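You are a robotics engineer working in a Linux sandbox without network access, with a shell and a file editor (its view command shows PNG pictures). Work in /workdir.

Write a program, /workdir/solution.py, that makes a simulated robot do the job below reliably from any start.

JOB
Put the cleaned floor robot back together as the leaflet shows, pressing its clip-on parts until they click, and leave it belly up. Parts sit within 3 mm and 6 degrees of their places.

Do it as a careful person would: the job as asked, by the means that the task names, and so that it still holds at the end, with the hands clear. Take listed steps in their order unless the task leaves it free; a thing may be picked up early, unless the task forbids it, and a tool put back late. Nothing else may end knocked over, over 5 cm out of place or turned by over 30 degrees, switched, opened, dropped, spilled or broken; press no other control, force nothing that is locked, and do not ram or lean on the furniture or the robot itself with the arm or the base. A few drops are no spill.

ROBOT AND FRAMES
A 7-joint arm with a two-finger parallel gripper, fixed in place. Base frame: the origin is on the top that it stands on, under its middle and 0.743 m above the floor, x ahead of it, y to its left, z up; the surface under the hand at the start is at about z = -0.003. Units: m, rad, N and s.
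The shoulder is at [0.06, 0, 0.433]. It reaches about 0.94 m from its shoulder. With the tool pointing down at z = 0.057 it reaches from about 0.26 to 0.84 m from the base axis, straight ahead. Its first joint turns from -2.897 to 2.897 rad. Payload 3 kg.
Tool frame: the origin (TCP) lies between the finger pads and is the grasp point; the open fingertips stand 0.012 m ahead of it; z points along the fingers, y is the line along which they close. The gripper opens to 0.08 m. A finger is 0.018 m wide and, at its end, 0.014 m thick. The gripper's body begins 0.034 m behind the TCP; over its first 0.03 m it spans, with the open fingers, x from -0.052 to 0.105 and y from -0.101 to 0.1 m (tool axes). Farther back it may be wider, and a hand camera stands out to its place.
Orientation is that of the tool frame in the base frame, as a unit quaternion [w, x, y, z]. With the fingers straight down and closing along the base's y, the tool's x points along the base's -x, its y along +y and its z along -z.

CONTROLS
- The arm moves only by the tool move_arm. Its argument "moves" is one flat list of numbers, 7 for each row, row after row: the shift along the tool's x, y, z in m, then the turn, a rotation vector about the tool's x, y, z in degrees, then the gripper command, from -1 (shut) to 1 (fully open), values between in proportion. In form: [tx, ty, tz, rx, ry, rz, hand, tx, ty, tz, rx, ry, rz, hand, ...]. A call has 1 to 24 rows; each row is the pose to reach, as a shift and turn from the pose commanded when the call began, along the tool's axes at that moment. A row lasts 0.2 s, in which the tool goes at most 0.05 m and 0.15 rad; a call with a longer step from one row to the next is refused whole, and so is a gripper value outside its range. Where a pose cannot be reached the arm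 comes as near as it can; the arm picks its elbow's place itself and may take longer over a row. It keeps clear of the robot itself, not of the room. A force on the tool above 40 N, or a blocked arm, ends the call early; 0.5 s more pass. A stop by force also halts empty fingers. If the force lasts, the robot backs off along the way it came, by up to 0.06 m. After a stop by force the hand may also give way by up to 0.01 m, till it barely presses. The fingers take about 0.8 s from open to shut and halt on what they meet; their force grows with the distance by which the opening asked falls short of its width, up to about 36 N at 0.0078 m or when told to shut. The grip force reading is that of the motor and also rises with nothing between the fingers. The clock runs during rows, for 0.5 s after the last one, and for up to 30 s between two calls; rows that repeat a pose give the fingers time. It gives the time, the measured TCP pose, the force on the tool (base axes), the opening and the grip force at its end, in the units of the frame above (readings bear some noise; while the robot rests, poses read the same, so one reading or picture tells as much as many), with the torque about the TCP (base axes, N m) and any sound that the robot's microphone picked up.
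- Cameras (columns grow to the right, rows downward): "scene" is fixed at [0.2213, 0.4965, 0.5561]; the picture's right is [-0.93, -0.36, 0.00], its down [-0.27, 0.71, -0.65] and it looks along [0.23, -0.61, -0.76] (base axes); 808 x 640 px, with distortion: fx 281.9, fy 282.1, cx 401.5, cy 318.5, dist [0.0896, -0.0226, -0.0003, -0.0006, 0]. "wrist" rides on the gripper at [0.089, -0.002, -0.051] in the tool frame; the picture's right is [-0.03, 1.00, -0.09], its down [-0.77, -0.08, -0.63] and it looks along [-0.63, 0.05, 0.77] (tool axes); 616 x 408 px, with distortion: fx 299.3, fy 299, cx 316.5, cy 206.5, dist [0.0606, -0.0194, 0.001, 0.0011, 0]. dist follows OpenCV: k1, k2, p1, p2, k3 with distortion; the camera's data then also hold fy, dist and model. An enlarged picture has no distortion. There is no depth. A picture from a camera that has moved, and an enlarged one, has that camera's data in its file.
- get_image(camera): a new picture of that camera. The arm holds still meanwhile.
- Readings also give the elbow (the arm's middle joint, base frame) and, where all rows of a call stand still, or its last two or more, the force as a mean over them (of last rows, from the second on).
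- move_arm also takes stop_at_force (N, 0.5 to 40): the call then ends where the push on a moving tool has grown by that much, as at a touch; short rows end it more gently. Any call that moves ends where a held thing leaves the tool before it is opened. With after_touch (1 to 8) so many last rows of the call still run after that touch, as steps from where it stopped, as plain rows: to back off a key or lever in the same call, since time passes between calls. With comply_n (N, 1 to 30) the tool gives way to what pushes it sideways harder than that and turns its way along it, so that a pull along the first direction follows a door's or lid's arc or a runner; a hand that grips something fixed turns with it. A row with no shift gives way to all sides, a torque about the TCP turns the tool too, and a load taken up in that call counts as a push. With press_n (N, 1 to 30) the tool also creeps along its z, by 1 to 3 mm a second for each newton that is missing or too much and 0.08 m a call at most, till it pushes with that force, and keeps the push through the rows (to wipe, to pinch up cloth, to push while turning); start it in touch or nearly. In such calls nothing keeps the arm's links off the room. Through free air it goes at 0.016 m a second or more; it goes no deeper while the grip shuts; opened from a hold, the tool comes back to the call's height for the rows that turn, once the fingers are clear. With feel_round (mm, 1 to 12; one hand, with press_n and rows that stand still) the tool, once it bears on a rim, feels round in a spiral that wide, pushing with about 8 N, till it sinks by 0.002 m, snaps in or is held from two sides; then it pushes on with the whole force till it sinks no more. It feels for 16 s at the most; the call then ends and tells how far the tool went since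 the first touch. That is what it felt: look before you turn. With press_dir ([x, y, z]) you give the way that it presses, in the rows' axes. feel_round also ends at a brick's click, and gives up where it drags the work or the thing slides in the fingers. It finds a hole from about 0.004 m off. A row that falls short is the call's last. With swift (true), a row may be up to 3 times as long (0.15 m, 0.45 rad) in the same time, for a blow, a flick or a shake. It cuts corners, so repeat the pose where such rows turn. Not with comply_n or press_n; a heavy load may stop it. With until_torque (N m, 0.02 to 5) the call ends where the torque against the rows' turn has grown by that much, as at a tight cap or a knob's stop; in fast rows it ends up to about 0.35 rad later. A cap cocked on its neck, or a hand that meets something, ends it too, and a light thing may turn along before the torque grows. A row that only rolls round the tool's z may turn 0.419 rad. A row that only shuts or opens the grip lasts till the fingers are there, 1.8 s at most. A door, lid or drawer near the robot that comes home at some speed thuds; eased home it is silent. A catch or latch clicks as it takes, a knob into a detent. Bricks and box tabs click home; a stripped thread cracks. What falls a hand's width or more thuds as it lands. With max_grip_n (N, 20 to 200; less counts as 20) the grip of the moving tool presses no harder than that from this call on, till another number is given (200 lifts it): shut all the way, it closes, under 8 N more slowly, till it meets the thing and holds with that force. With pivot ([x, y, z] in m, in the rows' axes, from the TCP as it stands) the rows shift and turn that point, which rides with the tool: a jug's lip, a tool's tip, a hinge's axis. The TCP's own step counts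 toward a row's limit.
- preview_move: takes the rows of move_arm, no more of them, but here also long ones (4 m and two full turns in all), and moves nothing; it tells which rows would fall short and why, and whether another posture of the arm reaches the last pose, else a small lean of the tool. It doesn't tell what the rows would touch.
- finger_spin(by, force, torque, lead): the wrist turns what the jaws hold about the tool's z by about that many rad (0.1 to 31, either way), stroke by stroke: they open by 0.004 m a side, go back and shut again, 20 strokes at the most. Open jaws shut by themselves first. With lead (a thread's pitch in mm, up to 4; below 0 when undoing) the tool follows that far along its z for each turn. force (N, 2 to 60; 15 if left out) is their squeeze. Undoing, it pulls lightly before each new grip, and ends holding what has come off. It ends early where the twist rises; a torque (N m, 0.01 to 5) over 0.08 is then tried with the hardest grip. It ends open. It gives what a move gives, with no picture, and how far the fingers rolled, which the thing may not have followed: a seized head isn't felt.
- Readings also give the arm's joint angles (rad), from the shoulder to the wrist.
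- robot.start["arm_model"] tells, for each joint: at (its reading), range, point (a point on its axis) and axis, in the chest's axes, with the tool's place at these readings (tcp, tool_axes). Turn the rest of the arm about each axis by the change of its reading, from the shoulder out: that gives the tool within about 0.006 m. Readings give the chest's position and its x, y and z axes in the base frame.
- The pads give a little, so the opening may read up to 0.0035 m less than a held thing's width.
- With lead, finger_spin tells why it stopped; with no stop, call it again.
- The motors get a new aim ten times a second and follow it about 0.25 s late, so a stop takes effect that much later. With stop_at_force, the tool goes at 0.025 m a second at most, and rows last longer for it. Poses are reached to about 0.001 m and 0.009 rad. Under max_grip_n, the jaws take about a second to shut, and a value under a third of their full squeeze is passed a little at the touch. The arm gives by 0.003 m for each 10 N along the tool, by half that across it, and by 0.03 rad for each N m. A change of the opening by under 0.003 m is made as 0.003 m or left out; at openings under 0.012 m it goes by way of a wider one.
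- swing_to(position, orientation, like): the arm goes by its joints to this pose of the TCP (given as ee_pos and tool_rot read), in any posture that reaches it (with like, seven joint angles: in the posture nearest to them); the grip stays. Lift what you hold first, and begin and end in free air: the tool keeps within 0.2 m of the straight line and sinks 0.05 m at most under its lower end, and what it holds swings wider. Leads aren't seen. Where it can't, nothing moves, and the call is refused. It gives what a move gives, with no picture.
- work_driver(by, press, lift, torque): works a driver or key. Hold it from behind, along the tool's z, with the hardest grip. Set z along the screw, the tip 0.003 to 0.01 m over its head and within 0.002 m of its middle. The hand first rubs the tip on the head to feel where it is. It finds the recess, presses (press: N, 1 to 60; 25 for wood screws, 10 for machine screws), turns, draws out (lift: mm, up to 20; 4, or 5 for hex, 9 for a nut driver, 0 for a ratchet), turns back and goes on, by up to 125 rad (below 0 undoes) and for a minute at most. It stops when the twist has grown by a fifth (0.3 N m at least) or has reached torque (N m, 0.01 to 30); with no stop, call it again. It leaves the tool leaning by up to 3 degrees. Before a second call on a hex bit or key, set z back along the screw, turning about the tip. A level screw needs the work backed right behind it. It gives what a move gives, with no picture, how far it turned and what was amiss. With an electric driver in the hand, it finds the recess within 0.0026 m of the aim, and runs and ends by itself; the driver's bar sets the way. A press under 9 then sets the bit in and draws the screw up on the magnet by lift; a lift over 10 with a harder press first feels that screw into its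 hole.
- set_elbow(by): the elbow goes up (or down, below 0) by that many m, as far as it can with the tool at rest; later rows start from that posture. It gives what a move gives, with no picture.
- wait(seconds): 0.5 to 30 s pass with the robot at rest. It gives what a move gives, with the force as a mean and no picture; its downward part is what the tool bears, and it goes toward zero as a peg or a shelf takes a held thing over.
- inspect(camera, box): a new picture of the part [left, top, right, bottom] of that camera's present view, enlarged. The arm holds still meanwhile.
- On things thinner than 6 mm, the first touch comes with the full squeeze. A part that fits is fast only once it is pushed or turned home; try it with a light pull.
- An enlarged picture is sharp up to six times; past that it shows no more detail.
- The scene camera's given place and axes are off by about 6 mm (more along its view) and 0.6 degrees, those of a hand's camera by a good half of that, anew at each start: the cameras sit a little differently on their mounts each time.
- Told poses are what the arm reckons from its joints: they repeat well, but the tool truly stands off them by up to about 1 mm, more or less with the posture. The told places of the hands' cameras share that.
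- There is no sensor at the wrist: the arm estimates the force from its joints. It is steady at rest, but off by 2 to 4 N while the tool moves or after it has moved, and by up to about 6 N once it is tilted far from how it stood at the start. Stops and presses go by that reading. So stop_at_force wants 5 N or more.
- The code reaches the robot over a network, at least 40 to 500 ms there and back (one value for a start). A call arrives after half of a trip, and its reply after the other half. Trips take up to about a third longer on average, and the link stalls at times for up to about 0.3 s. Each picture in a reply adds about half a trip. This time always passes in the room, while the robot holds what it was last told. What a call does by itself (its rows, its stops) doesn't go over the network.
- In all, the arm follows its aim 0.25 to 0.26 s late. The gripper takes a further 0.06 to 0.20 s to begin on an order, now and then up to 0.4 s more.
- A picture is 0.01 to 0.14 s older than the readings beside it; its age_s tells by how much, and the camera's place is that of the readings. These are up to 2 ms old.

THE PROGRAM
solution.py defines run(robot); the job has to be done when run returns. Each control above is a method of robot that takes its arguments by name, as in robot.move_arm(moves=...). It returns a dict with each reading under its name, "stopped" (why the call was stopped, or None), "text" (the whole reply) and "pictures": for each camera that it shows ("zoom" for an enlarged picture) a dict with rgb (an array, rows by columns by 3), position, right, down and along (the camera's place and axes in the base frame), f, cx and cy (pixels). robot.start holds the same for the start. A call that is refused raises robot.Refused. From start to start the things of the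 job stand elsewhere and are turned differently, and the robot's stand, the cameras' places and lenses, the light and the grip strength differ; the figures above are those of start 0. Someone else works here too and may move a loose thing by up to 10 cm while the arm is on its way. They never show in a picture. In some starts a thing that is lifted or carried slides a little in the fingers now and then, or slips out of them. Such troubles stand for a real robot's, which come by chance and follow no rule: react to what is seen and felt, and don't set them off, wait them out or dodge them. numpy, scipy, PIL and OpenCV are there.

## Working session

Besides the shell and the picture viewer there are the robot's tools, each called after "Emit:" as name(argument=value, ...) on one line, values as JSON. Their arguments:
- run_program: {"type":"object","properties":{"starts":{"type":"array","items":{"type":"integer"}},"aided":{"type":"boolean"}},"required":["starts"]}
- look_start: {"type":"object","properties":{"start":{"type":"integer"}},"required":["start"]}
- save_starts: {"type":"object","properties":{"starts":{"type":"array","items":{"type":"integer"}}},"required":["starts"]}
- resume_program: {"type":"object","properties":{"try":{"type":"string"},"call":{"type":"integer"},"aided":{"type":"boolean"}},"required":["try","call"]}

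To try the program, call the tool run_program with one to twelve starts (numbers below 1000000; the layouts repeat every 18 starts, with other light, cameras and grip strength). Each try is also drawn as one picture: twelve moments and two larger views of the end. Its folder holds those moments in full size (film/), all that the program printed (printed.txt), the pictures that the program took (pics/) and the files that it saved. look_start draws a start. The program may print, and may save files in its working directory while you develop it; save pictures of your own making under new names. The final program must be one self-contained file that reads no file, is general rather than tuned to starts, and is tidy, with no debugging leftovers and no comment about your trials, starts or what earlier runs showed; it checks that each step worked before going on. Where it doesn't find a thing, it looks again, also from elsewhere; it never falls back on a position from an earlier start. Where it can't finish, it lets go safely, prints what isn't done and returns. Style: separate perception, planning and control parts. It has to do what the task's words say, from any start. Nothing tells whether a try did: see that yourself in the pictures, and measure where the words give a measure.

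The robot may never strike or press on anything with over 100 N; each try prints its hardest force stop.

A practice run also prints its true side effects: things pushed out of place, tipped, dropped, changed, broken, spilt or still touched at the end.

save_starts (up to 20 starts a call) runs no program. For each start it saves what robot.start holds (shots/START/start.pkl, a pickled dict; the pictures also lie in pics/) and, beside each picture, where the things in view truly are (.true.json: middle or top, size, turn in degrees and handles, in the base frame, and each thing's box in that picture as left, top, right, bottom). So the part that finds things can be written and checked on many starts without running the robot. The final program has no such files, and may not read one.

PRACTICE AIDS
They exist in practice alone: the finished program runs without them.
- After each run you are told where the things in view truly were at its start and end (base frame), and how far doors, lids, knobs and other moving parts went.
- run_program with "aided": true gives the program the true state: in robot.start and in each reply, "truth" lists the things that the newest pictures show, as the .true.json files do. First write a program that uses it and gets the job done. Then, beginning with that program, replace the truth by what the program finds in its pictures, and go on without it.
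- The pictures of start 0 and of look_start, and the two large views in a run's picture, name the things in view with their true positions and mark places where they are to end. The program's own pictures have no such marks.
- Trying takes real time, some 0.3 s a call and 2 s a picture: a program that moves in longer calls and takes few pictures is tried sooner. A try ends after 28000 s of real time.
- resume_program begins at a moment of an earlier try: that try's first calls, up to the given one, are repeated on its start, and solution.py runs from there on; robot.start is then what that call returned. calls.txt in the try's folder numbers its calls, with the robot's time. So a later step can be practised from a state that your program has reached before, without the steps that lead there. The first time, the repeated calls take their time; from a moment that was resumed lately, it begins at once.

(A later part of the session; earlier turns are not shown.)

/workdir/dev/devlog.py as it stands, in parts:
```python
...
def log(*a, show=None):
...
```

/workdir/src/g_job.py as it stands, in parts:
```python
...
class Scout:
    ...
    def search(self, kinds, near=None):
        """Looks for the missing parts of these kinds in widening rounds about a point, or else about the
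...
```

Emit:
run_program(starts=[168,186,133,137,157,159,161,171], aided=true)

```text
start 168: the program ran to its end; ended at 833 s after 505 calls; force stops 0; side effects: none; picture: runs/048_start168/film.png
truly, at the start (base frame, m): floor robot body middle [0.364, 0.072, 0.038], turned -94.0 degrees; battery pack middle [0.235, -0.134, 0.019], turned 81.0 degrees; brush roller middle [0.484, 0.506, 0.015], turned 78.0 degrees; dust box middle [0.265, 0.493, 0.023], turned -134.0 degrees; mesh screen middle [0.427, -0.153, 0.009], turned 83.0 degrees; pleated filter middle [0.39, -0.304, 0.008], turned -66.0 degrees; battery cover middle [0.191, -0.352, 0.007], turned -131.0 degrees; brush guard middle [0.597, 0.42, 0.008], turned -97.0 degrees; axle clip middle [0.363, 0.558, 0.001], turned -138.0 degrees; wheel module middle [0.368, 0.257, 0.032], turned 92.0 degrees; side brush middle [0.329, 0.327, 0.008], turned -50.0 degrees; axle clip middle [0.354, 0.486, 0.009], turned -51.0 degrees; wheel module middle [0.34, -0.131, 0.032], turned 85.0 degrees; side brush middle [0.322, -0.212, 0.008], turned 119.0 degrees; ball caster middle [0.329, 0.413, 0.016], turned -122.0 degrees; mop plate middle [0.498, -0.239, 0.008], turned -90.0 degrees
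truly, at the end (base frame, m): floor robot body middle [0.365, 0.073, 0.038], turned -94.0 degrees; brush roller middle [0.376, 0.071, 0.054], turned -94.0 degrees; dust box middle [0.444, 0.067, 0.052], turned -94.0 degrees; pleated filter middle [0.444, 0.067, 0.076], turned 86.0 degrees; battery cover middle [0.297, 0.077, 0.069], turned -94.0 degrees; brush guard middle [0.376, 0.072, 0.073], turned -94.0 degrees; axle clip middle [0.37, -0.018, 0.068], turned -94.0 degrees; wheel module middle [0.368, -0.05, 0.055], turned -94.0 degrees; side brush middle [0.262, 0.191, 0.074], turned 146.0 degrees; axle clip middle [0.382, 0.162, 0.068], turned -94.0 degrees; wheel module middle [0.385, 0.194, 0.055], turned 86.0 degrees; side brush middle [0.266, -0.02, 0.074], turned 26.0 degrees; ball caster middle [0.241, 0.081, 0.069], turned -9.0 degrees; mop plate middle [0.49, 0.064, 0.072], turned -94.0 degrees; service mat middle [0.364, 0.072, -0.001], turned -94.0 degrees; leaflet middle [0.671, 0.092, 0.125], turned -96.0 degrees
All parts are home.

start 186: the program ran to its end; ended at 848 s after 494 calls; force stops 1, the hardest at 40 N; side effects: none; picture: runs/048_start186/film.png
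truly, at the start (base frame, m): floor robot body middle [0.364, 0.072, 0.038], turned -94.0 degrees; battery pack middle [0.235, -0.134, 0.019], turned 81.0 degrees; brush roller middle [0.484, 0.506, 0.015], turned 78.0 degrees; dust box middle [0.265, 0.493, 0.023], turned -134.0 degrees; mesh screen middle [0.427, -0.153, 0.009], turned 83.0 degrees; pleated filter middle [0.39, -0.304, 0.008], turned -66.0 degrees; battery cover middle [0.191, -0.352, 0.007], turned -131.0 degrees; brush guard middle [0.597, 0.42, 0.008], turned -97.0 degrees; axle clip middle [0.363, 0.558, 0.001], turned -138.0 degrees; wheel module middle [0.368, 0.257, 0.032], turned 92.0 degrees; side brush middle [0.329, 0.327, 0.008], turned -50.0 degrees; axle clip middle [0.354, 0.486, 0.009], turned -51.0 degrees; wheel module middle [0.34, -0.131, 0.032], turned 85.0 degrees; side brush middle [0.322, -0.212, 0.008], turned 119.0 degrees; ball caster middle [0.329, 0.413, 0.016], turned -122.0 degrees; mop plate middle [0.498, -0.239, 0.008], turned -90.0 degrees
truly, at the end (base frame, m): floor robot body middle [0.365, 0.073, 0.038], turned -94.0 degrees; brush roller middle [0.376, 0.071, 0.054], turned -94.0 degrees; dust box middle [0.445, 0.067, 0.052], turned -94.0 degrees; pleated filter middle [0.444, 0.067, 0.076], turned 86.0 degrees; battery cover middle [0.297, 0.077, 0.069], turned -94.0 degrees; brush guard middle [0.376, 0.072, 0.073], turned -94.0 degrees; axle clip middle [0.37, -0.018, 0.068], turned -94.0 degrees; wheel module middle [0.368, -0.05, 0.054], turned -94.0 degrees; side brush middle [0.262, 0.191, 0.074], turned 146.0 degrees; axle clip middle [0.383, 0.162, 0.068], turned -94.0 degrees; wheel module middle [0.385, 0.194, 0.054], turned 86.0 degrees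; side brush middle [0.266, -0.02, 0.074], turned 26.0 degrees; ball caster middle [0.242, 0.081, 0.069], turned -9.0 degrees; mop plate middle [0.49, 0.064, 0.072], turned -94.0 degrees; service mat middle [0.364, 0.072, -0.001], turned -94.0 degrees; leaflet middle [0.671, 0.092, 0.125], turned -96.0 degrees
All parts are home.

start 133: the program ran to its end; ended at 908 s after 559 calls; force stops 0; side effects: none; picture: runs/048_start133/film.png
truly, at the start (base frame, m): floor robot body middle [0.403, 0.101, 0.037], turned -96.0 degrees; battery pack middle [0.22, -0.104, 0.018], turned -126.0 degrees; brush roller middle [0.538, 0.516, 0.015], turned -81.0 degrees; dust box middle [0.335, 0.496, 0.022], turned -157.0 degrees; mesh screen middle [0.422, -0.119, 0.009], turned 51.0 degrees; pleated filter middle [0.363, -0.259, 0.008], turned -12.0 degrees; battery cover middle [0.189, -0.284, 0.007], turned 19.0 degrees; brush guard middle [0.639, 0.437, 0.011], turned 118.0 degrees; axle clip middle [0.337, 0.557, 0.009], turned 35.0 degrees; wheel module middle [0.44, 0.296, 0.032], turned -112.0 degrees; side brush middle [0.315, 0.362, 0.008], turned -172.0 degrees; axle clip middle [0.466, 0.594, 0.001], turned 1.0 degrees; wheel module middle [0.341, -0.097, 0.032], turned 87.0 degrees; side brush middle [0.314, -0.184, 0.008], turned -49.0 degrees; ball caster middle [0.436, 0.361, 0.016], turned 44.0 degrees; mop plate middle [0.468, -0.267, 0.008], turned -83.0 degrees
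truly, at the end (base frame, m): floor robot body middle [0.404, 0.101, 0.037], turned -96.0 degrees; brush roller middle [0.415, 0.101, 0.054], turned -96.0 degrees; dust box middle [0.482, 0.093, 0.051], turned -96.0 degrees; pleated filter middle [0.482, 0.093, 0.076], turned 84.0 degrees; battery cover middle [0.337, 0.108, 0.068], turned -96.0 degrees; brush guard middle [0.415, 0.1, 0.072], turned 84.0 degrees; axle clip middle [0.424, 0.189, 0.067], turned 84.0 degrees; wheel module middle [0.428, 0.22, 0.054], turned -96.0 degrees; side brush middle [0.306, 0.221, 0.073], turned 144.0 degrees; axle clip middle [0.406, 0.011, 0.067], turned 84.0 degrees; wheel module middle [0.402, -0.02, 0.053], turned -96.0 degrees; side brush middle [0.285, 0.015, 0.073], turned 144.0 degrees; ball caster middle [0.282, 0.114, 0.068], turned 171.0 degrees; mop plate middle [0.526, 0.088, 0.071], turned -96.0 degrees; service mat middle [0.392, 0.109, -0.001], turned -103.0 degrees; leaflet middle [0.72, 0.119, 0.125], turned -103.0 degrees
All parts are home.

start 137: the program ran to its end; ended at 902 s after 517 calls; force stops 0; side effects: none; picture: runs/048_start137/film.png
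truly, at the start (base frame, m): floor robot body middle [0.374, 0.09, 0.04], turned -88.0 degrees; battery pack middle [0.243, -0.143, 0.021], turned 104.0 degrees; brush roller middle [0.408, 0.406, 0.018], turned -92.0 degrees; dust box middle [0.245, 0.472, 0.025], turned -140.0 degrees; mesh screen middle [0.44, -0.165, 0.011], turned 72.0 degrees; pleated filter middle [0.366, -0.336, 0.01], turned -147.0 degrees; battery cover middle [0.199, -0.352, 0.009], turned 21.0 degrees; brush guard middle [0.511, 0.425, 0.013], turned 79.0 degrees; axle clip middle [0.154, 0.321, 0.003], turned -91.0 degrees; wheel module middle [0.354, 0.282, 0.034], turned 99.0 degrees; side brush middle [0.239, 0.337, 0.01], turned 64.0 degrees; axle clip middle [0.355, 0.541, 0.003], turned 111.0 degrees; wheel module middle [0.347, -0.125, 0.034], turned 85.0 degrees; side brush middle [0.335, -0.194, 0.01], turned 159.0 degrees; ball caster middle [0.259, 0.409, 0.018], turned -134.0 degrees; mop plate middle [0.499, -0.264, 0.01], turned 88.0 degrees
truly, at the end (base frame, m): floor robot body middle [0.374, 0.09, 0.04], turned -88.0 degrees; brush roller middle [0.385, 0.092, 0.057], turned -88.0 degrees; dust box middle [0.454, 0.093, 0.054], turned -88.0 degrees; pleated filter middle [0.454, 0.093, 0.079], turned -88.0 degrees; battery cover middle [0.305, 0.088, 0.071], turned -88.0 degrees; brush guard middle [0.385, 0.091, 0.075], turned 92.0 degrees; axle clip middle [0.382, 0.182, 0.07], turned 92.0 degrees; wheel module middle [0.381, 0.214, 0.057], turned 92.0 degrees; side brush middle [0.269, 0.181, 0.076], turned -88.0 degrees; axle clip middle [0.388, 0.0, 0.07], turned -88.0 degrees; wheel module middle [0.39, -0.032, 0.056], turned 92.0 degrees; side brush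 middle [0.285, -0.013, 0.076], turned 32.0 degrees; ball caster middle [0.25, 0.086, 0.071], turned -30.0 degrees; mop plate middle [0.5, 0.095, 0.075], turned -88.0 degrees; service mat middle [0.368, 0.075, 0.001], turned -92.0 degrees; leaflet middle [0.684, 0.084, 0.127], turned -90.0 degrees
axle clip: it has moved
All parts are home.

start 157: the program ran to its end; ended at 918 s after 482 calls; force stops 0; side effects: none; picture: runs/048_start157/film.png
truly, at the start (base frame, m): floor robot body middle [0.361, 0.072, 0.039], turned -80.0 degrees; battery pack middle [0.251, -0.222, 0.021], turned -180.0 degrees; brush roller middle [0.374, 0.386, 0.019], turned -89.0 degrees; dust box middle [0.207, 0.404, 0.025], turned -67.0 degrees; mesh screen middle [0.426, -0.141, 0.012], turned -119.0 degrees; pleated filter middle [0.363, -0.337, 0.012], turned -98.0 degrees; battery cover middle [0.237, -0.344, 0.011], turned 69.0 degrees; brush guard middle [0.498, 0.401, 0.015], turned 6.0 degrees; axle clip middle [0.291, 0.395, 0.012], turned 101.0 degrees; wheel module middle [0.341, 0.27, 0.034], turned -111.0 degrees; side brush middle [0.194, 0.282, 0.011], turned -164.0 degrees; axle clip middle [0.034, 0.356, 0.005], turned -6.0 degrees; wheel module middle [0.356, -0.121, 0.034], turned 105.0 degrees; side brush middle [0.342, -0.205, 0.011], turned 7.0 degrees; ball caster middle [0.244, 0.536, 0.012], turned -97.0 degrees; mop plate middle [0.5, -0.276, 0.011], turned -66.0 degrees
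truly, at the end (base frame, m): floor robot body middle [0.361, 0.073, 0.039], turned -80.0 degrees; brush roller middle [0.373, 0.076, 0.056], turned -80.0 degrees; dust box middle [0.436, 0.086, 0.053], turned -79.0 degrees; pleated filter middle [0.435, 0.085, 0.076], turned 101.0 degrees; battery cover middle [0.298, 0.061, 0.069], turned 100.0 degrees; brush guard middle [0.372, 0.075, 0.073], turned -80.0 degrees; axle clip middle [0.357, 0.159, 0.068], turned 100.0 degrees; wheel module middle [0.351, 0.189, 0.055], turned -80.0 degrees; side brush middle [0.239, 0.157, 0.074], turned 160.0 degrees; axle clip middle [0.388, -0.01, 0.068], turned 100.0 degrees; wheel module middle [0.393, -0.04, 0.055], turned 100.0 degrees; side brush middle [0.287, -0.053, 0.074], turned -79.0 degrees; ball caster middle [0.246, 0.051, 0.069], turned -4.0 degrees; mop plate middle [0.479, 0.094, 0.072], turned 100.0 degrees; service mat middle [0.354, 0.071, 0.003], turned -89.0 degrees; leaflet middle [0.655, 0.112, 0.129], turned -87.0 degrees
All parts are home.

start 159: the program ran to its end; ended at 1063 s after 587 calls; force stops 0; side effects: none; picture: runs/048_start159/film.png
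truly, at the start (base frame, m): floor robot body middle [0.344, 0.298, 0.039], turned -92.0 degrees; battery pack middle [0.202, 0.072, 0.02], turned 1.0 degrees; brush roller middle [0.408, 0.613, 0.016], turned 148.0 degrees; dust box middle [0.222, 0.767, 0.022], turned -135.0 degrees; mesh screen middle [0.404, 0.056, 0.01], turned 91.0 degrees; pleated filter middle [0.348, -0.177, 0.006], turned -153.0 degrees; battery cover middle [0.219, -0.136, 0.008], turned -50.0 degrees; brush guard middle [0.512, 0.688, 0.012], turned 74.0 degrees; axle clip middle [0.214, 0.653, 0.01], turned -151.0 degrees; wheel module middle [0.335, 0.501, 0.033], turned 132.0 degrees; side brush middle [0.061, 0.529, 0.001], turned -26.0 degrees; axle clip middle [0.308, 0.726, 0.01], turned -54.0 degrees; wheel module middle [0.328, 0.103, 0.033], turned -98.0 degrees; side brush middle [0.332, 0.018, 0.009], turned 177.0 degrees; ball caster middle [0.316, 0.625, 0.017], turned -14.0 degrees; mop plate middle [0.486, -0.092, 0.009], turned 20.0 degrees
truly, at the end (base frame, m): floor robot body middle [0.345, 0.299, 0.039], turned -92.0 degrees; brush roller middle [0.357, 0.3, 0.056], turned -92.0 degrees; dust box middle [0.426, 0.296, 0.053], turned -92.0 degrees; pleated filter middle [0.425, 0.297, 0.078], turned -92.0 degrees; battery cover middle [0.277, 0.302, 0.07], turned -92.0 degrees; brush guard middle [0.357, 0.299, 0.074], turned -92.0 degrees; axle clip middle [0.354, 0.208, 0.069], turned -92.0 degrees; wheel module middle [0.362, 0.422, 0.055], turned 88.0 degrees; side brush middle [0.231, 0.203, 0.076], turned 148.0 degrees; axle clip middle [0.36, 0.389, 0.069], turned -92.0 degrees; wheel module middle [0.353, 0.175, 0.056], turned 88.0 degrees; side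 brush middle [0.247, 0.397, 0.076], turned -92.0 degrees; ball caster middle [0.221, 0.304, 0.07], turned -70.0 degrees; mop plate middle [0.471, 0.295, 0.074], turned 88.0 degrees; service mat middle [0.345, 0.298, 0.0], turned -92.0 degrees; leaflet middle [0.668, 0.317, 0.126], turned -93.0 degrees
All parts are home.

start 161: the program ran to its end; ended at 941 s after 539 calls; force stops 0; side effects: none; picture: runs/048_start161/film.png
truly, at the start (base frame, m): floor robot body middle [0.474, 0.015, 0.041], turned -133.0 degrees; battery pack middle [0.111, -0.171, 0.022], turned 13.0 degrees; brush roller middle [0.729, 0.241, 0.019], turned -133.0 degrees; dust box middle [0.674, 0.411, 0.026], turned -56.0 degrees; mesh screen middle [0.377, -0.211, 0.012], turned -169.0 degrees; pleated filter middle [0.257, -0.309, 0.011], turned 68.0 degrees; battery cover middle [0.094, -0.266, 0.009], turned -28.0 degrees; brush guard middle [0.782, 0.197, 0.014], turned 45.0 degrees; axle clip middle [0.605, 0.401, 0.012], turned 110.0 degrees; wheel module middle [0.616, 0.172, 0.036], turned -157.0 degrees; side brush middle [0.571, 0.298, 0.011], turned -83.0 degrees; axle clip middle [0.452, 0.324, 0.004], turned 170.0 degrees; wheel module middle [0.343, -0.124, 0.036], turned -125.0 degrees; side brush middle [0.239, -0.181, 0.011], turned 48.0 degrees; ball caster middle [0.545, 0.381, 0.015], turned 123.0 degrees; mop plate middle [0.337, -0.329, 0.011], turned -132.0 degrees
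truly, at the end (base frame, m): floor robot body middle [0.474, 0.015, 0.041], turned -133.0 degrees; brush roller middle [0.483, 0.007, 0.059], turned -133.0 degrees; dust box middle [0.534, -0.041, 0.056], turned -133.0 degrees; pleated filter middle [0.534, -0.041, 0.081], turned -133.0 degrees; battery cover middle [0.423, 0.063, 0.073], turned 47.0 degrees; brush guard middle [0.483, 0.007, 0.077], turned 47.0 degrees; axle clip middle [0.547, 0.075, 0.072], turned 47.0 degrees; wheel module middle [0.569, 0.099, 0.058], turned -133.0 degrees; side brush middle [0.484, 0.162, 0.079], turned -14.0 degrees; axle clip middle [0.419, -0.061, 0.072], turned -133.0 degrees; wheel module middle [0.397, -0.084, 0.058], turned -133.0 degrees; side brush middle [0.321, 0.019, 0.079], turned 107.0 degrees; ball caster middle [0.382, 0.102, 0.073], turned 57.0 degrees; mop plate middle [0.568, -0.073, 0.077], turned 47.0 degrees; service mat middle [0.474, 0.015, 0.002], turned -133.0 degrees; leaflet middle [0.733, -0.18, 0.127], turned -136.0 degrees
All parts are home.

start 171: the program ran to its end; ended at 984 s after 578 calls; force stops 0; side effects: none; picture: runs/048_start171/film.png
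truly, at the start (base frame, m): floor robot body middle [0.375, -0.304, 0.04], turned -180.0 degrees; battery pack middle [0.138, -0.204, 0.022], turned 18.0 degrees; brush roller middle [0.713, -0.298, 0.019], turned -175.0 degrees; dust box middle [0.846, -0.195, 0.022], turned -108.0 degrees; mesh screen middle [0.163, -0.388, 0.012], turned 8.0 degrees; pleated filter middle [0.025, -0.402, 0.012], turned 8.0 degrees; battery cover middle [0.099, -0.287, 0.011], turned -166.0 degrees; brush guard middle [0.744, -0.414, 0.015], turned -13.0 degrees; axle clip middle [0.633, -0.03, 0.005], turned 63.0 degrees; wheel module middle [0.578, -0.253, 0.035], turned -7.0 degrees; side brush middle [0.608, -0.149, 0.011], turned 22.0 degrees; axle clip middle [0.696, -0.168, 0.012], turned 172.0 degrees; wheel module middle [0.199, -0.308, 0.035], turned 10.0 degrees; side brush middle [-0.046, -0.264, 0.011], turned 139.0 degrees; ball caster middle [0.632, -0.221, 0.019], turned 171.0 degrees; mop plate middle [0.038, -0.455, 0.011], turned -172.0 degrees
truly, at the end (base frame, m): floor robot body middle [0.376, -0.305, 0.04], turned -180.0 degrees; brush roller middle [0.377, -0.316, 0.057], turned -180.0 degrees; dust box middle [0.377, -0.383, 0.054], turned -180.0 degrees; pleated filter middle [0.377, -0.383, 0.078], turned -180.0 degrees; battery cover middle [0.375, -0.238, 0.071], turned 1.0 degrees; brush guard middle [0.376, -0.316, 0.075], turned -180.0 degrees; axle clip middle [0.288, -0.317, 0.07], turned 0.0 degrees; wheel module middle [0.495, -0.316, 0.056], turned 0.0 degrees; side brush middle [0.483, -0.196, 0.076], turned 60.0 degrees; axle clip middle [0.464, -0.316, 0.07], turned -180.0 degrees; wheel module middle [0.256, -0.317, 0.056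], turned 0.0 degrees; side brush middle [0.278, -0.216, 0.076], turned -60.0 degrees; ball caster middle [0.375, -0.184, 0.07], turned -132.0 degrees; mop plate middle [0.377, -0.427, 0.074], turned 1.0 degrees; service mat middle [0.389, -0.3, 0.003], turned -175.0 degrees; leaflet middle [0.43, -0.62, 0.129], turned 180.0 degrees
battery cover: it has moved
All parts are home.
```

```bash
cd /workdir && cat > dev/bias.py <<'E'
import glob,re,sys
for r in sorted(glob.glob(f'runs/{sys.argv[1]}_*')):
    L=open(r+'/log.txt').read().splitlines(); out={}; last={}; z=[]; op=[]
    for l in L:
        if m:=re.search(r'pushed ([a-z ]+) (\S+) \[',l): last[m[1]]=float(m[2])
        if m:=re.search(r'opened (\S+)',l): op.append(float(m[1])*1e3)
        if m:=re.search(r'SEATED ([a-z ]+) \S+ \{\S+ \S+ (\S+)\|',l):
            if m[1] in last: out.setdefault(m[1].split()[-1],[]).append(round(last.pop(m[1]),1))
            z.append(float(m[2]))
    c=next(l for l in L if 'deck rise' in l)
    print(r[5:].replace('_start',' '),'rise',c.split()[4],' '.join(f'{k[:4]}{v}'.replace('[',' ').replace(']','') for k,v in out.items()),'| z %.1f..%.1f'%(min(z),max(z)),'short %.1f'%max(op),'feel',sum('first touch' in l for l in L),'pop',sum('pop' in l for l in L))
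E
python3 dev/bias.py 048; ./knocks 048; grep -B6 -A3 "passed its limit" runs/048_start186/log.txt | cut -c1-170; grep -h "moved floor" runs/048*/log.txt
```

```text
048 133 rise 1.18 pack -0.5 roll 0.0 guar 0.3 modu 1.3, 0.9 box -0.3 scre -0.6 filt -0.4 plat 0.0 | z -1.0..1.6 short 0.2 feel 0 pop 0
048 137 rise -0.908 pack -1.2 roll -0.6 modu 0.5, 0.8 box -0.3 scre -0.6 filt -0.4 plat -0.2 | z -1.2..2.0 short 0.2 feel 1 pop 0
048 157 rise -0.52 pack -0.6 roll -0.2 modu 1.3, 0.4 box -0.1 scre -0.6 filt -0.2 plat 0.2 | z -0.4..1.7 short 1.2 feel 1 pop 0
048 159 rise 0.114 pack -0.7 roll -0.6 modu 0.7, 0.5 box -0.2 scre -0.7 filt -0.3 plat 0.1 | z -1.1..1.5 short 0.2 feel 0 pop 0
048 161 rise -0.252 pack -0.4 roll -0.3 modu -0.0, -0.1 box -0.4 scre -0.4 filt -0.1 plat 0.0 | z -1.1..1.8 short 0.2 feel 0 pop 0
048 168 rise 2.4 pack -0.4 roll -0.4 modu 1.2, 1.3 box -0.3 scre -0.6 filt -0.2 plat 0.3 | z -1.2..2.1 short 0.3 feel 0 pop 0
048 171 rise -0.892 pack -0.3 roll -0.3 modu 0.9, 0.4 box -0.1 scre -0.6 filt -0.4 plat 0.9 | z -1.0..1.7 short 0.2 feel 0 pop 0
048 186 rise 1.39 pack -0.3 roll -0.3 modu 0.2, 1.2 box 0.2 scre -0.3 filt -0.1 | z -0.9..2.0 short 0.1 feel 0 pop 0
048_start161 111 battery pack confirm : filter 30
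7 4: body 0.931 1 0.96 
12 8: leaflet 1.01 <-40.1 210.8 -14.1|-0.6 -0.1 -1.6> 
40 43: calibrated 0.935 0.969 <-1.9 1.0 -4.5|-0.7 -0.1 0.2> <364.0 72.3 -1.0|0.0 -0.0 -94.0> 20 
43 52:   > stopped in row 7: the force on the tool passed its limit at 40 N (the readings are from after the stop) 
44 54:   bears [-2.1 -0.7 9.8] [0.1 2.78e-14 2.8] 
45 55:   > stopped in row 4: touch 
46 56: deck rise 1.39 <-85.3 89.2 76.0|127.3 127.3 -0.0> [0.353 0.44 0.005 2.58 -0.019 0.126 -2.7] 
```

```bash
cd /workdir && grep -n "def touch" -A45 src/f_control.py && ls
```

```text
279:    def touch(self, highest, lowest, opening, force):
280-        """Presses the fingertips on what they meet between two poses of the tool. Returns the pose reached."""
281-        arm = self.arm
282-        self.travel(self.planner.stance(backed_off(highest, 0.01), lowest))
283-        arm.set_jaws(opening)
284-        if not arm.move(backed_off(lowest, -0.006), 0.003, stop_at_force=7):
285-            arm.bear_down(force)
286-        reached = arm.pose
287-        arm.move(backed_off(arm.goal, 0.03), 0.015)
288-        return reached
289-
290-    def push(self, part, seat, force):
291-        """Presses a part in its seat with the fingertips. Returns the height at which it then sits."""
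292-        world, kind = self.world, part.kind
293-        tool = self.planner.choose_push(part, seat, self.arm.joints)
294-        if tool is None:
295-            raise Trouble("the fingers cannot get at it")
296-        reached = self.touch(part.pose @ tool, world.in_seat(seat, kind.home) @ tool, kind.push.width * MM * world.scale, force)
297-        height = world.height_of(reached @ inverse(tool))
298-        log("pushed", kind.name, height - kind.home, self.arm.force)  # DEV
299-        part.pose = world.in_seat(seat, max(height, kind.home))
300-        return height
301-
302-
all.txt
build.py
dev
final_037.py
knocks
lg
lgr
m0.png
m1.png
m2.png
o1.txt
o2.txt
pics
runs
shots
solution.py
src
src_020
src_025
src_026
src_028
src_029
src_030
src_033
src_035
src_036
src_037
start0
v.png
v0.png
v1.png
v2.png
```

```bash
cd /workdir && grep -n "def feel_deck" -A40 src/g_job.py && grep -n "def move" -A50 src/f_control.py | head -90; cat knocks; ./knocks 048
```

```text
79:    def feel_deck(self):
80-        """Touches the deck, which tells better than pictures how high it is and how far back the camera sits."""
81-        tool = self.planner.choose_touch(self.arm.joints)
82-        if tool is not None:
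83-            rise = self.hand.touch(backed_off(tool, 0.005), tool, 0.0, self.hand.GENTLE)[2, 3] - tool[2, 3]
84-            log("deck rise", rise * 1e3, inverse(self.world.body) @ tool, self.arm.joints)  # DEV
85-            if abs(rise) < 0.005:
86-                self.camera.shift_mount(-rise * EZ)
87-                self.world.body = shifted(self.world.body, rise * EZ)
88-
89-    def search(self, kinds, near=None):
90-        """Looks for the missing parts of these kinds in widening rounds about a point, or else about the
91-        body's two sides. Doubtful sightings get a closer look. Returns the views taken from above."""
92-        world, seen, veer = self.world, [], next(self.veers)
93-        tumbled = bool(world.tumbled.intersection(kinds))
94-        spots = self.planner.spots_to_search(tumbled)
95-        middles = [world.in_body(x, -40, 0)[:3, 3] for x in (330, -330)] if near is None else [near]
96-        for radius in (0.22, 1) if near is None else (0.1, 0.25, 2):
97-            doubtful = []
98-            while any(map(world.lacks, kinds)):
99-                wanted = spots[cdist(spots[:, :2], np.array(middles)[:, :2]).min(1) < radius]
100-                if not len(wanted):
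101-                    break
102-                target = wanted[np.exp(-(cdist(wanted, wanted) / 0.15) ** 2).sum(1).argmax()]
103-                views = self.camera.panorama() if self.face(target, 0.4, veer, (0, 0.25, 0.5)) else []
104-                spots = spots[~covered(spots, target, 0.18 if tumbled else 0.25, views, world.tall() + world.hull())]
105-                for height in (-3, DECK + 6)[:1 + tumbled] if views else ():
106-                    ground = frame((*target[:2], world.in_body(0, 0, height)[2, 3]))
107-                    doubtful += self.spot(kinds, Chart(views, ground, (0.3, 0.3), screens=world.tall() + world.hull()))
108-                seen += views
109-            self.follow_up(doubtful)
110-        return seen
111-
112-    def spot(self, kinds, chart):
113-        """Notes the missing parts that a chart clearly shows, and returns the doubtful sightings."""
114-        def may_lie(kind, pose):
115-            return chart.ground[2, 3] < world.ground_under(pose) + 0.02 and world.has_room(kind, pose)
116-
117-        world, doubtful = self.world, []
118-        for kind in sorted(filter(world.lacks, kinds), key=lambda kind: kind is DUST_BOX):
119-            lies = lies_of(kind, world.scale) if kind in world.tumbled else [UPRIGHT]
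67:    def move(self, target, step=0.03, **options):
68-        """Goes straight to a pose, by rows of at most `step`."""
69-        change = inverse(self.goal) @ target
70-        shift, turn = change[:3, 3], rotation_vector(change[:3, :3])
71-        count = int(max(np.linalg.norm(shift) / step, np.linalg.norm(turn) / self.ROW_TURN)) + 1
72-        shares = np.arange(1, count + 1) / count
73-        return self.follow([self.goal @ frame(shift * share, rotation(turn * share)) for share in shares], **options)
74-
75-    def set_jaws(self, opening, **options):
76-        if opening != self.opening:
77-            self.opening = opening
78-            self.follow([self.goal] * 2, **options)
79-
80-    def bear_down(self, force):
81-        """Sinks slowly till something clicks or it pushes with a force, and then eases off.
82-        It yields to forces from the side, which would jam a part in its seat."""
83-        idle, latched = self.force, self.latched
84-        for _ in range(14):
85-            aside = np.clip(self.GIVE * (self.force - idle)[:2], -MM, MM)
86-            if not self.move(shifted(self.goal, (*aside, -3 * MM)), self.CREEP,
87-                             stop_at_force=float(np.clip(force - self.force[2], 5, force))):
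88-                return
89-            log("  bears", self.force, (self.pose[:3, 3] - self.goal[:3, 3]) * 1e3)  # DEV
90-            if self.latched > latched or self.force[2] > force:
91-                break
92-        self.move(self.pose, 0.003)
93-
94-    def feel_round(self):
95-        """Feels for an opening beneath what it holds, and then eases off."""
96-        down = (-self.goal[2, :3]).tolist()
97-        self.follow([self.goal] * 5, press_n=8, press_dir=down, feel_round=3)
98-        self.follow([self.goal] * 3, press_n=3, press_dir=down)
99-
100-
101-class Camera:
102-    """Takes undistorted, enlarged pictures with the camera on the hand."""
103-
104-    def __init__(self, robot, arm):
105-        self.robot, self.arm = robot, arm
106-        self.lens = robot.start["pictures"]["wrist"]
107-        self.size = np.array(self.lens["rgb"].shape[1::-1])
108-        self.in_tool = inverse(arm.pose) @ told_pose(self.lens)
109-        self.mount = np.eye(4)
110-
111-    def shoot(self, box):
112-        picture = self.robot.inspect(camera="wrist", box=[int(edge) for edge in box])["pictures"]["zoom"]
113-        hand = [solid.placed(self.arm.pose) for solid in fingers(self.arm.width) + PALM[:2]]
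114-        return View(picture, self.mount, hand)
115-
116-    def shift_mount(self, shift):
117-        """Notes that the camera sits off its supposed place by a shift along the tool's axes."""
#!/usr/bin/env python3
import sys,re,glob
for f in sorted(glob.glob(f'/workdir/runs/{sys.argv[1]}*/log.txt')):
    cur=None; ev={}; last=''
    for l in open(f):
        if m:=re.search(r': grasp ([a-z ]+) ',l): cur=m[1]
        if m:=re.search(r'~ moved ([a-z ]+) \[(.*)\]',l):
            d=sum(float(x)**2 for x in m[2].split())**.5
            if m[1]!=cur and d>(4 if 'body' in m[1] else 12): ev.setdefault((l.split()[0],cur,last),[]).append('%s %.0f'%(m[1].split()[-1],d))
        elif not re.search('refus|>  *$| > ',l): last=l.split()[2]
    for k,v in ev.items(): print(f.split('/')[3],*k,':',', '.join(v))
048_start161 111 battery pack confirm : filter 30
```

```bash
cd /workdir && sed -n 1,66p src/f_control.py; ls runs/048_start186; grep -n -i "force\|deck rise" runs/048_start186/log.txt | head -10 | cut -c1-260; grep -n "def choose_touch" -A25 src/e_planning.py
```

```text
# ======================================================================================
# Control: the arm and its camera
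# ======================================================================================

class Trouble(Exception):
    """A step did not work out."""


class Dropped(Trouble):
    """The held part left the fingers."""


class Lost(Exception):
    """The job cannot go on."""


class Arm:
    """Moves the tool. `goal` is the pose last commanded, `pose` the one last measured.
    `latched` counts the clicks heard, less the pops of parts coming off again."""
    ROW_TURN, CREEP, GIVE = 0.14, 0.7 * MM, 0.2 * MM

    def __init__(self, robot):
        self.robot, self.latched = robot, 0
        self._read(robot.start)
        self.goal, self.opening = self.pose, self.width

    def _read(self, reply):
        w, x, y, z = reply["tool_rot"]
        self.pose = frame(reply["ee_pos"], Rotation.from_quat((x, y, z, w)).as_matrix())
        self.joints, self.force = np.array(reply["joint angles"]), np.array(reply["contact_force"])
        self.width, self.stopped = reply["width"], reply["stopped"]
        heard = str(reply.get("heard"))
        self.latched += heard.count("snap") + heard.count("click") - heard.count("pop")
        if self.stopped:
            self.goal = self.pose
        if "left the tool" in str(self.stopped):
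            raise Dropped("it slipped out of the fingers")

    def swing(self, stance):
        """Goes to a stance by the joints. Returns False if the robot refuses to."""
        x, y, z, w = Rotation.from_matrix(stance.pose[:3, :3]).as_quat().tolist()
        try:
            self._read(self.robot.swing_to(position=stance.pose[:3, 3].tolist(), orientation=[w, x, y, z],
                                           like=stance.joints.tolist()))
        except self.robot.Refused:
            log("  refusal", str(__import__("sys").exc_info()[1])[:150])  # DEV
            return False
        if self.stopped:
            raise Trouble(f"a swing was stopped ({self.stopped})")
        if np.abs(self.joints - stance.joints).max() > 0.15: log("  posture", stance.joints, self.joints)  # DEV
        self.goal = stance.pose
        return True

    def follow(self, poses, **options):
        """Runs through poses, one row each. Returns whether it got to the end."""
        hand = float(np.clip(2 * self.opening / FULL_OPENING - 1, -1, 1))
        for first in range(0, len(poses), 24):
            batch = poses[first:first + 24]
            steps = [inverse(self.goal) @ pose for pose in batch]
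            rows = [[*step[:3, 3], *np.degrees(rotation_vector(step[:3, :3])), hand] for step in steps]
            self._read(self.robot.move_arm(moves=np.ravel(rows).tolist(), **options))
            if self.stopped:
                return False
            self.goal = self.pose if "press_n" in options else batch[-1]
        return True

calls.txt
ck121.pkl
ck144.pkl
ck172.pkl
ck194.pkl
ck215.pkl
ck242.pkl
ck275.pkl
ck309.pkl
ck336.pkl
ck362.pkl
ck389.pkl
ck410.pkl
ck435.pkl
ck458.pkl
ck89.pkl
film
film.png
fit001.jpg
fit002.jpg
fit003.jpg
fit004.jpg
fit005.jpg
fit006.jpg
fit007.jpg
fit008.jpg
fit009.jpg
fit010.jpg
fit011.jpg
fit012.jpg
fit013.jpg
fit014.jpg
fit015.jpg
fit016.jpg
fit017.jpg
fit018.jpg
fit019.jpg
fit020.jpg
fit021.jpg
fit022.jpg
fit023.jpg
fit024.jpg
fit025.jpg
fit026.jpg
fit027.jpg
fit028.jpg
fit029.jpg
fit030.jpg
fit031.jpg
fit032.jpg
fit033.jpg
fit034.jpg
fit035.jpg
fit036.jpg
fit037.jpg
fit038.jpg
fit039.jpg
fit040.jpg
fit041.jpg
fit042.jpg
fit043.jpg
fit044.jpg
fit045.jpg
fit046.jpg
fit047.jpg
fit048.jpg
fit049.jpg
fit050.jpg
fit051.jpg
fit052.jpg
fit053.jpg
fit054.jpg
fit055.jpg
fit056.jpg
fit057.jpg
fit058.jpg
fit059.jpg
fit060.jpg
fit061.jpg
fit062.jpg
fit063.jpg
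fit064.jpg
fit065.jpg
fit066.jpg
fit067.jpg
fit068.jpg
fit069.jpg
fit070.jpg
fit071.jpg
fit072.jpg
fit073.jpg
fit074.jpg
fit075.jpg
fit076.jpg
fit077.jpg
fit078.jpg
fit079.jpg
fit080.jpg
log.txt
pics
printed.txt
solution.py
4:43 52:   > stopped in row 7: the force on the tool passed its limit at 40 N (the readings are from after the stop) 
7:46 56: deck rise 1.39 <-85.3 89.2 76.0|127.3 127.3 -0.0> [0.353 0.44 0.005 2.58 -0.019 0.126 -2.7] 
458:    def choose_touch(self, joints):
459-        """The tool's pose with its fingertips on a bare spot of the deck, nearest to these joint angles."""
460-        obstacles, options = self.obstacles(), []
461-        for (x, y), turn in product(BARE_DECK, np.arange(0, 6.28, np.pi / 4)):
462-            tool = self.world.in_body(x, y, DECK, turn) @ frame(TIP_AHEAD * EZ, DOWN)
463-            stance = self.stance(backed_off(tool, self.APPROACH), tool)
464-            if stance:
465-                crowding = self.crowding(backed_off(tool, 0.005), 0.0, obstacles)
466-                options.append((10 * crowding + np.abs(stance.joints - joints).sum(), tool))
467-        return min(options, key=lambda option: option[0], default=(0, None))[1]
468-
469-    def free_places(self, part, away_from=None):
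470-        """Poses on the bench, the nearest first, at which a part would lie clear of all else."""
471-        world, obstacles = self.world, self.obstacles(part)[:-1]
472-        points = skin(world.solids_of(part.kind.shape, np.eye(4)), 0.02)
473-        grid = [frame((x, y, world.body[2, 3])) for x, y in product(np.arange(-0.9, 0.9, 0.025), repeat=2)
474-                if cv2.pointPolygonTest(world.bench, (x, y), True) > 0.02
475-                and 0.3 < np.hypot(*((x, y) - self.kinematics.shoulder[:2])) < 0.72]
476-        if away_from:
477-            grid = [place for place in grid if distance(place, away_from.pose) > 0.25]
478-        for place in sorted(grid, key=lambda place: distance(place, part.pose)):
479-            if clearance(place[None, :3, 3], obstacles) <= 0.025:
480-                continue
481-            for turn in np.radians(sorted(range(-150, 181, 30), key=abs)):
482-                pose = place @ frame(yaw=yaw_of(part.pose) + turn)
483-                if clearance(transform(pose, points), obstacles) > 0.018:
```

```bash
cd /workdir && sed -n 1,8p runs/048_start186/log.txt | cut -c1-260; sed -n 40,48p runs/048_start186/calls.txt | cut -c1-300; for d in runs/048*; do echo $d; grep -o "passed its limit at [0-9.]* N\|grew by [0-9.]* N" $d/log.txt | sort | uniq -c | sort -k6 -n | tail -3; sed -n 3,6p $d/log.txt | cut -c1-170; done
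```

```text
7 4: body 0.931 1 0.96 
12 8: leaflet 1.01 <-40.1 210.8 -14.1|-0.6 -0.1 -1.6> 
40 43: calibrated 0.935 0.969 <-1.9 1.0 -4.5|-0.7 -0.1 0.2> <364.0 72.3 -1.0|0.0 -0.0 -94.0> 20 
43 52:   > stopped in row 7: the force on the tool passed its limit at 40 N (the readings are from after the stop) 
44 54:   bears [-2.1 -0.7 9.8] [0.1 2.78e-14 2.8] 
45 55:   > stopped in row 4: touch 
46 56: deck rise 1.39 <-85.3 89.2 76.0|127.3 127.3 -0.0> [0.353 0.44 0.005 2.58 -0.019 0.126 -2.7] 
52 63: spotted brush guard 0.855 {0.3 -4.9 3.2|-0 t1} 
40 44.1 s inspect
41 48.4 s swing_to
42 50.0 s move_arm
43 52.1 s move_arm
44 53.8 s move_arm
45 55.2 s move_arm
46 56.5 s move_arm
47 61.5 s swing_to
48 63.2 s move_arm
runs/048_start133
37 26: calibrated 0.903 0.957 <-1.7 -2.0 -2.9|0.2 -0.2 -0.3> <402.8 100.8 -0.6|0.0 0.0 -96.0> 19 
40 33:   > stopped in row 6: touch 
41 35:   bears [-3.6 -1.7 8.9] [-5.55e-14 0 3] 
42 36:   > stopped in row 5: touch 
runs/048_start137
14 15:   posture [-0.138 0.00888 0.0346 2.46 0.0268 1.18 0.0438] [0.037 0.01 -0.141 2.45 0.03 1.18 0.035] 
18 21:   posture [0.111 0.00716 0.205 2.94 0.514 0.202 1.09] [0.391 0.01 -0.073 2.93 0.518 0.201 1.09] 
28 28:   posture [0.459 -0.00419 -0.18 2.93 -0.379 0.267 -1.07] [0.201 -0.002 0.075 2.93 -0.4 0.258 -1.06] 
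35 33: calibrated 0.844 0.973 <0.9 0.4 2.2|-0.2 -0.0 0.3> <372.2 89.6 3.6|-0.2 0.2 -88.2> 17 
runs/048_start157
15 18:   posture [-0.114 0.00437 -0.012 2.45 -0.0092 1.14 -0.00662] [0.056 0.003 -0.183 2.45 -0.007 1.13 -0.007] 
17 21:   posture [0.624 0.0344 -0.0121 2.41 -0.00895 1.14 -0.00723] [0.415 0.035 0.194 2.41 -0.017 1.14 0] 
37 50: calibrated 0.943 0.923 <1.9 4.4 0.6|0.5 -0.2 0.1> <361.3 72.2 4.7|0.0 -0.1 -79.6> 17 
40 59:   > stopped in row 8: touch 
runs/048_start159
39 36: calibrated 0.95 0.975 <-0.2 3.6 2.2|-0.0 0.2 0.2> <344.5 297.8 1.6|-0.0 -0.1 -92.1> 20 
42 45:   > stopped in row 8: touch 
43 47:   bears [-0.6 -1.3 8.7] [0 0.1 2.9] 
44 48:   > stopped in row 4: touch 
runs/048_start161
38 35: calibrated 0.948 0.997 <-2.8 3.6 2.3|0.2 0.3 -0.1> <473.3 15.0 3.6|-0.1 -0.0 -133.3> 20 
41 44:   > stopped in row 7: touch 
42 46:   bears [-4.1 -0.4 8] [1.11e-13 3.47e-15 2.9] 
43 48:   > stopped in row 5: touch 
runs/048_start168
15 13:   posture [-0.194 -0.0175 0.0236 2.48 0.019 1.19 -0.0191] [0 -0.016 -0.169 2.48 0.019 1.2 -0.019] 
34 39: calibrated 0.881 0.969 <1.4 0.9 -7.6|-0.3 0.3 0.6> <364.1 72.2 -1.7|0.0 -0.0 -93.9> 13 
37 47:   > stopped in row 7: touch 
38 49:   > stopped in row 5: touch 
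runs/048_start171
38 33: calibrated 0.949 0.948 <1.5 0.6 5.4|-0.2 0.2 0.2> <374.1 -304.8 5.3|-0.1 0.0 -179.9> 20 
41 42:   > stopped in row 8: touch 
42 43:   bears [-3.5 2.4 7.8] [-5.55e-14 0 3] 
43 45:   > stopped in row 5: touch 
runs/048_start186
      1 passed its limit at 40 N
40 43: calibrated 0.935 0.969 <-1.9 1.0 -4.5|-0.7 -0.1 0.2> <364.0 72.3 -1.0|0.0 -0.0 -94.0> 20 
43 52:   > stopped in row 7: the force on the tool passed its limit at 40 N (the readings are from after the stop) 
44 54:   bears [-2.1 -0.7 9.8] [0.1 2.78e-14 2.8] 
45 55:   > stopped in row 4: touch 
```

```bash
cd /workdir && sed -i 's/if not arm.move(backed_off(lowest, -0.006), 0.003, stop_at_force=7):/if not arm.move(backed_off(lowest, -0.006), 2 * arm.CREEP, stop_at_force=7):/' src/f_control.py && grep -n "stop_at_force" src/*.py | cut -c1-200 && python3 build.py && python3 dev/lint.py; wc solution.py; grep -n "DEV\|truth\|log(\|open(\|pickle" solution.py; cp -r src src_049; cp solution.py final_049.py
```

```text
src/f_control.py:87:                             stop_at_force=float(np.clip(force - self.force[2], 5, force))):
src/f_control.py:186:        if not arm.move(tool, 0.005, stop_at_force=9):
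src/f_control.py:204:        came_near = arm.move(backed_off(start, 0.005), 0.005, stop_at_force=9)
src/f_control.py:205:        if came_near and not arm.move(shifted(start, -0.008 * EZ), 0.002, stop_at_force=6):
src/f_control.py:208:            arm.move(shifted(arm.goal, way), 0.004, stop_at_force=self.GENTLE)
src/f_control.py:232:        if arm.move(shifted(tool, 0.004 * EZ), 0.005, stop_at_force=6):
src/f_control.py:233:            arm.move(shifted(tool, -min(room, 0.014) * EZ), 0.0015, stop_at_force=6)
src/f_control.py:253:        if not sink_to(max(kind.entry + 3, lowest), 0.005, stop_at_force=10):
src/f_control.py:263:            arm.move(shifted(arm.goal, -way_left * MM * world.scale * EZ), 0.003, stop_at_force=self.GENTLE)
src/f_control.py:284:        if not arm.move(backed_off(lowest, -0.006), 2 * arm.CREEP, stop_at_force=7):
2359 lines
unused ['_', '__init__']
undefined []
longest [128, 129, 129, 129, 130, 130, 130, 130]
  2359  14304 119823 solution.py
```

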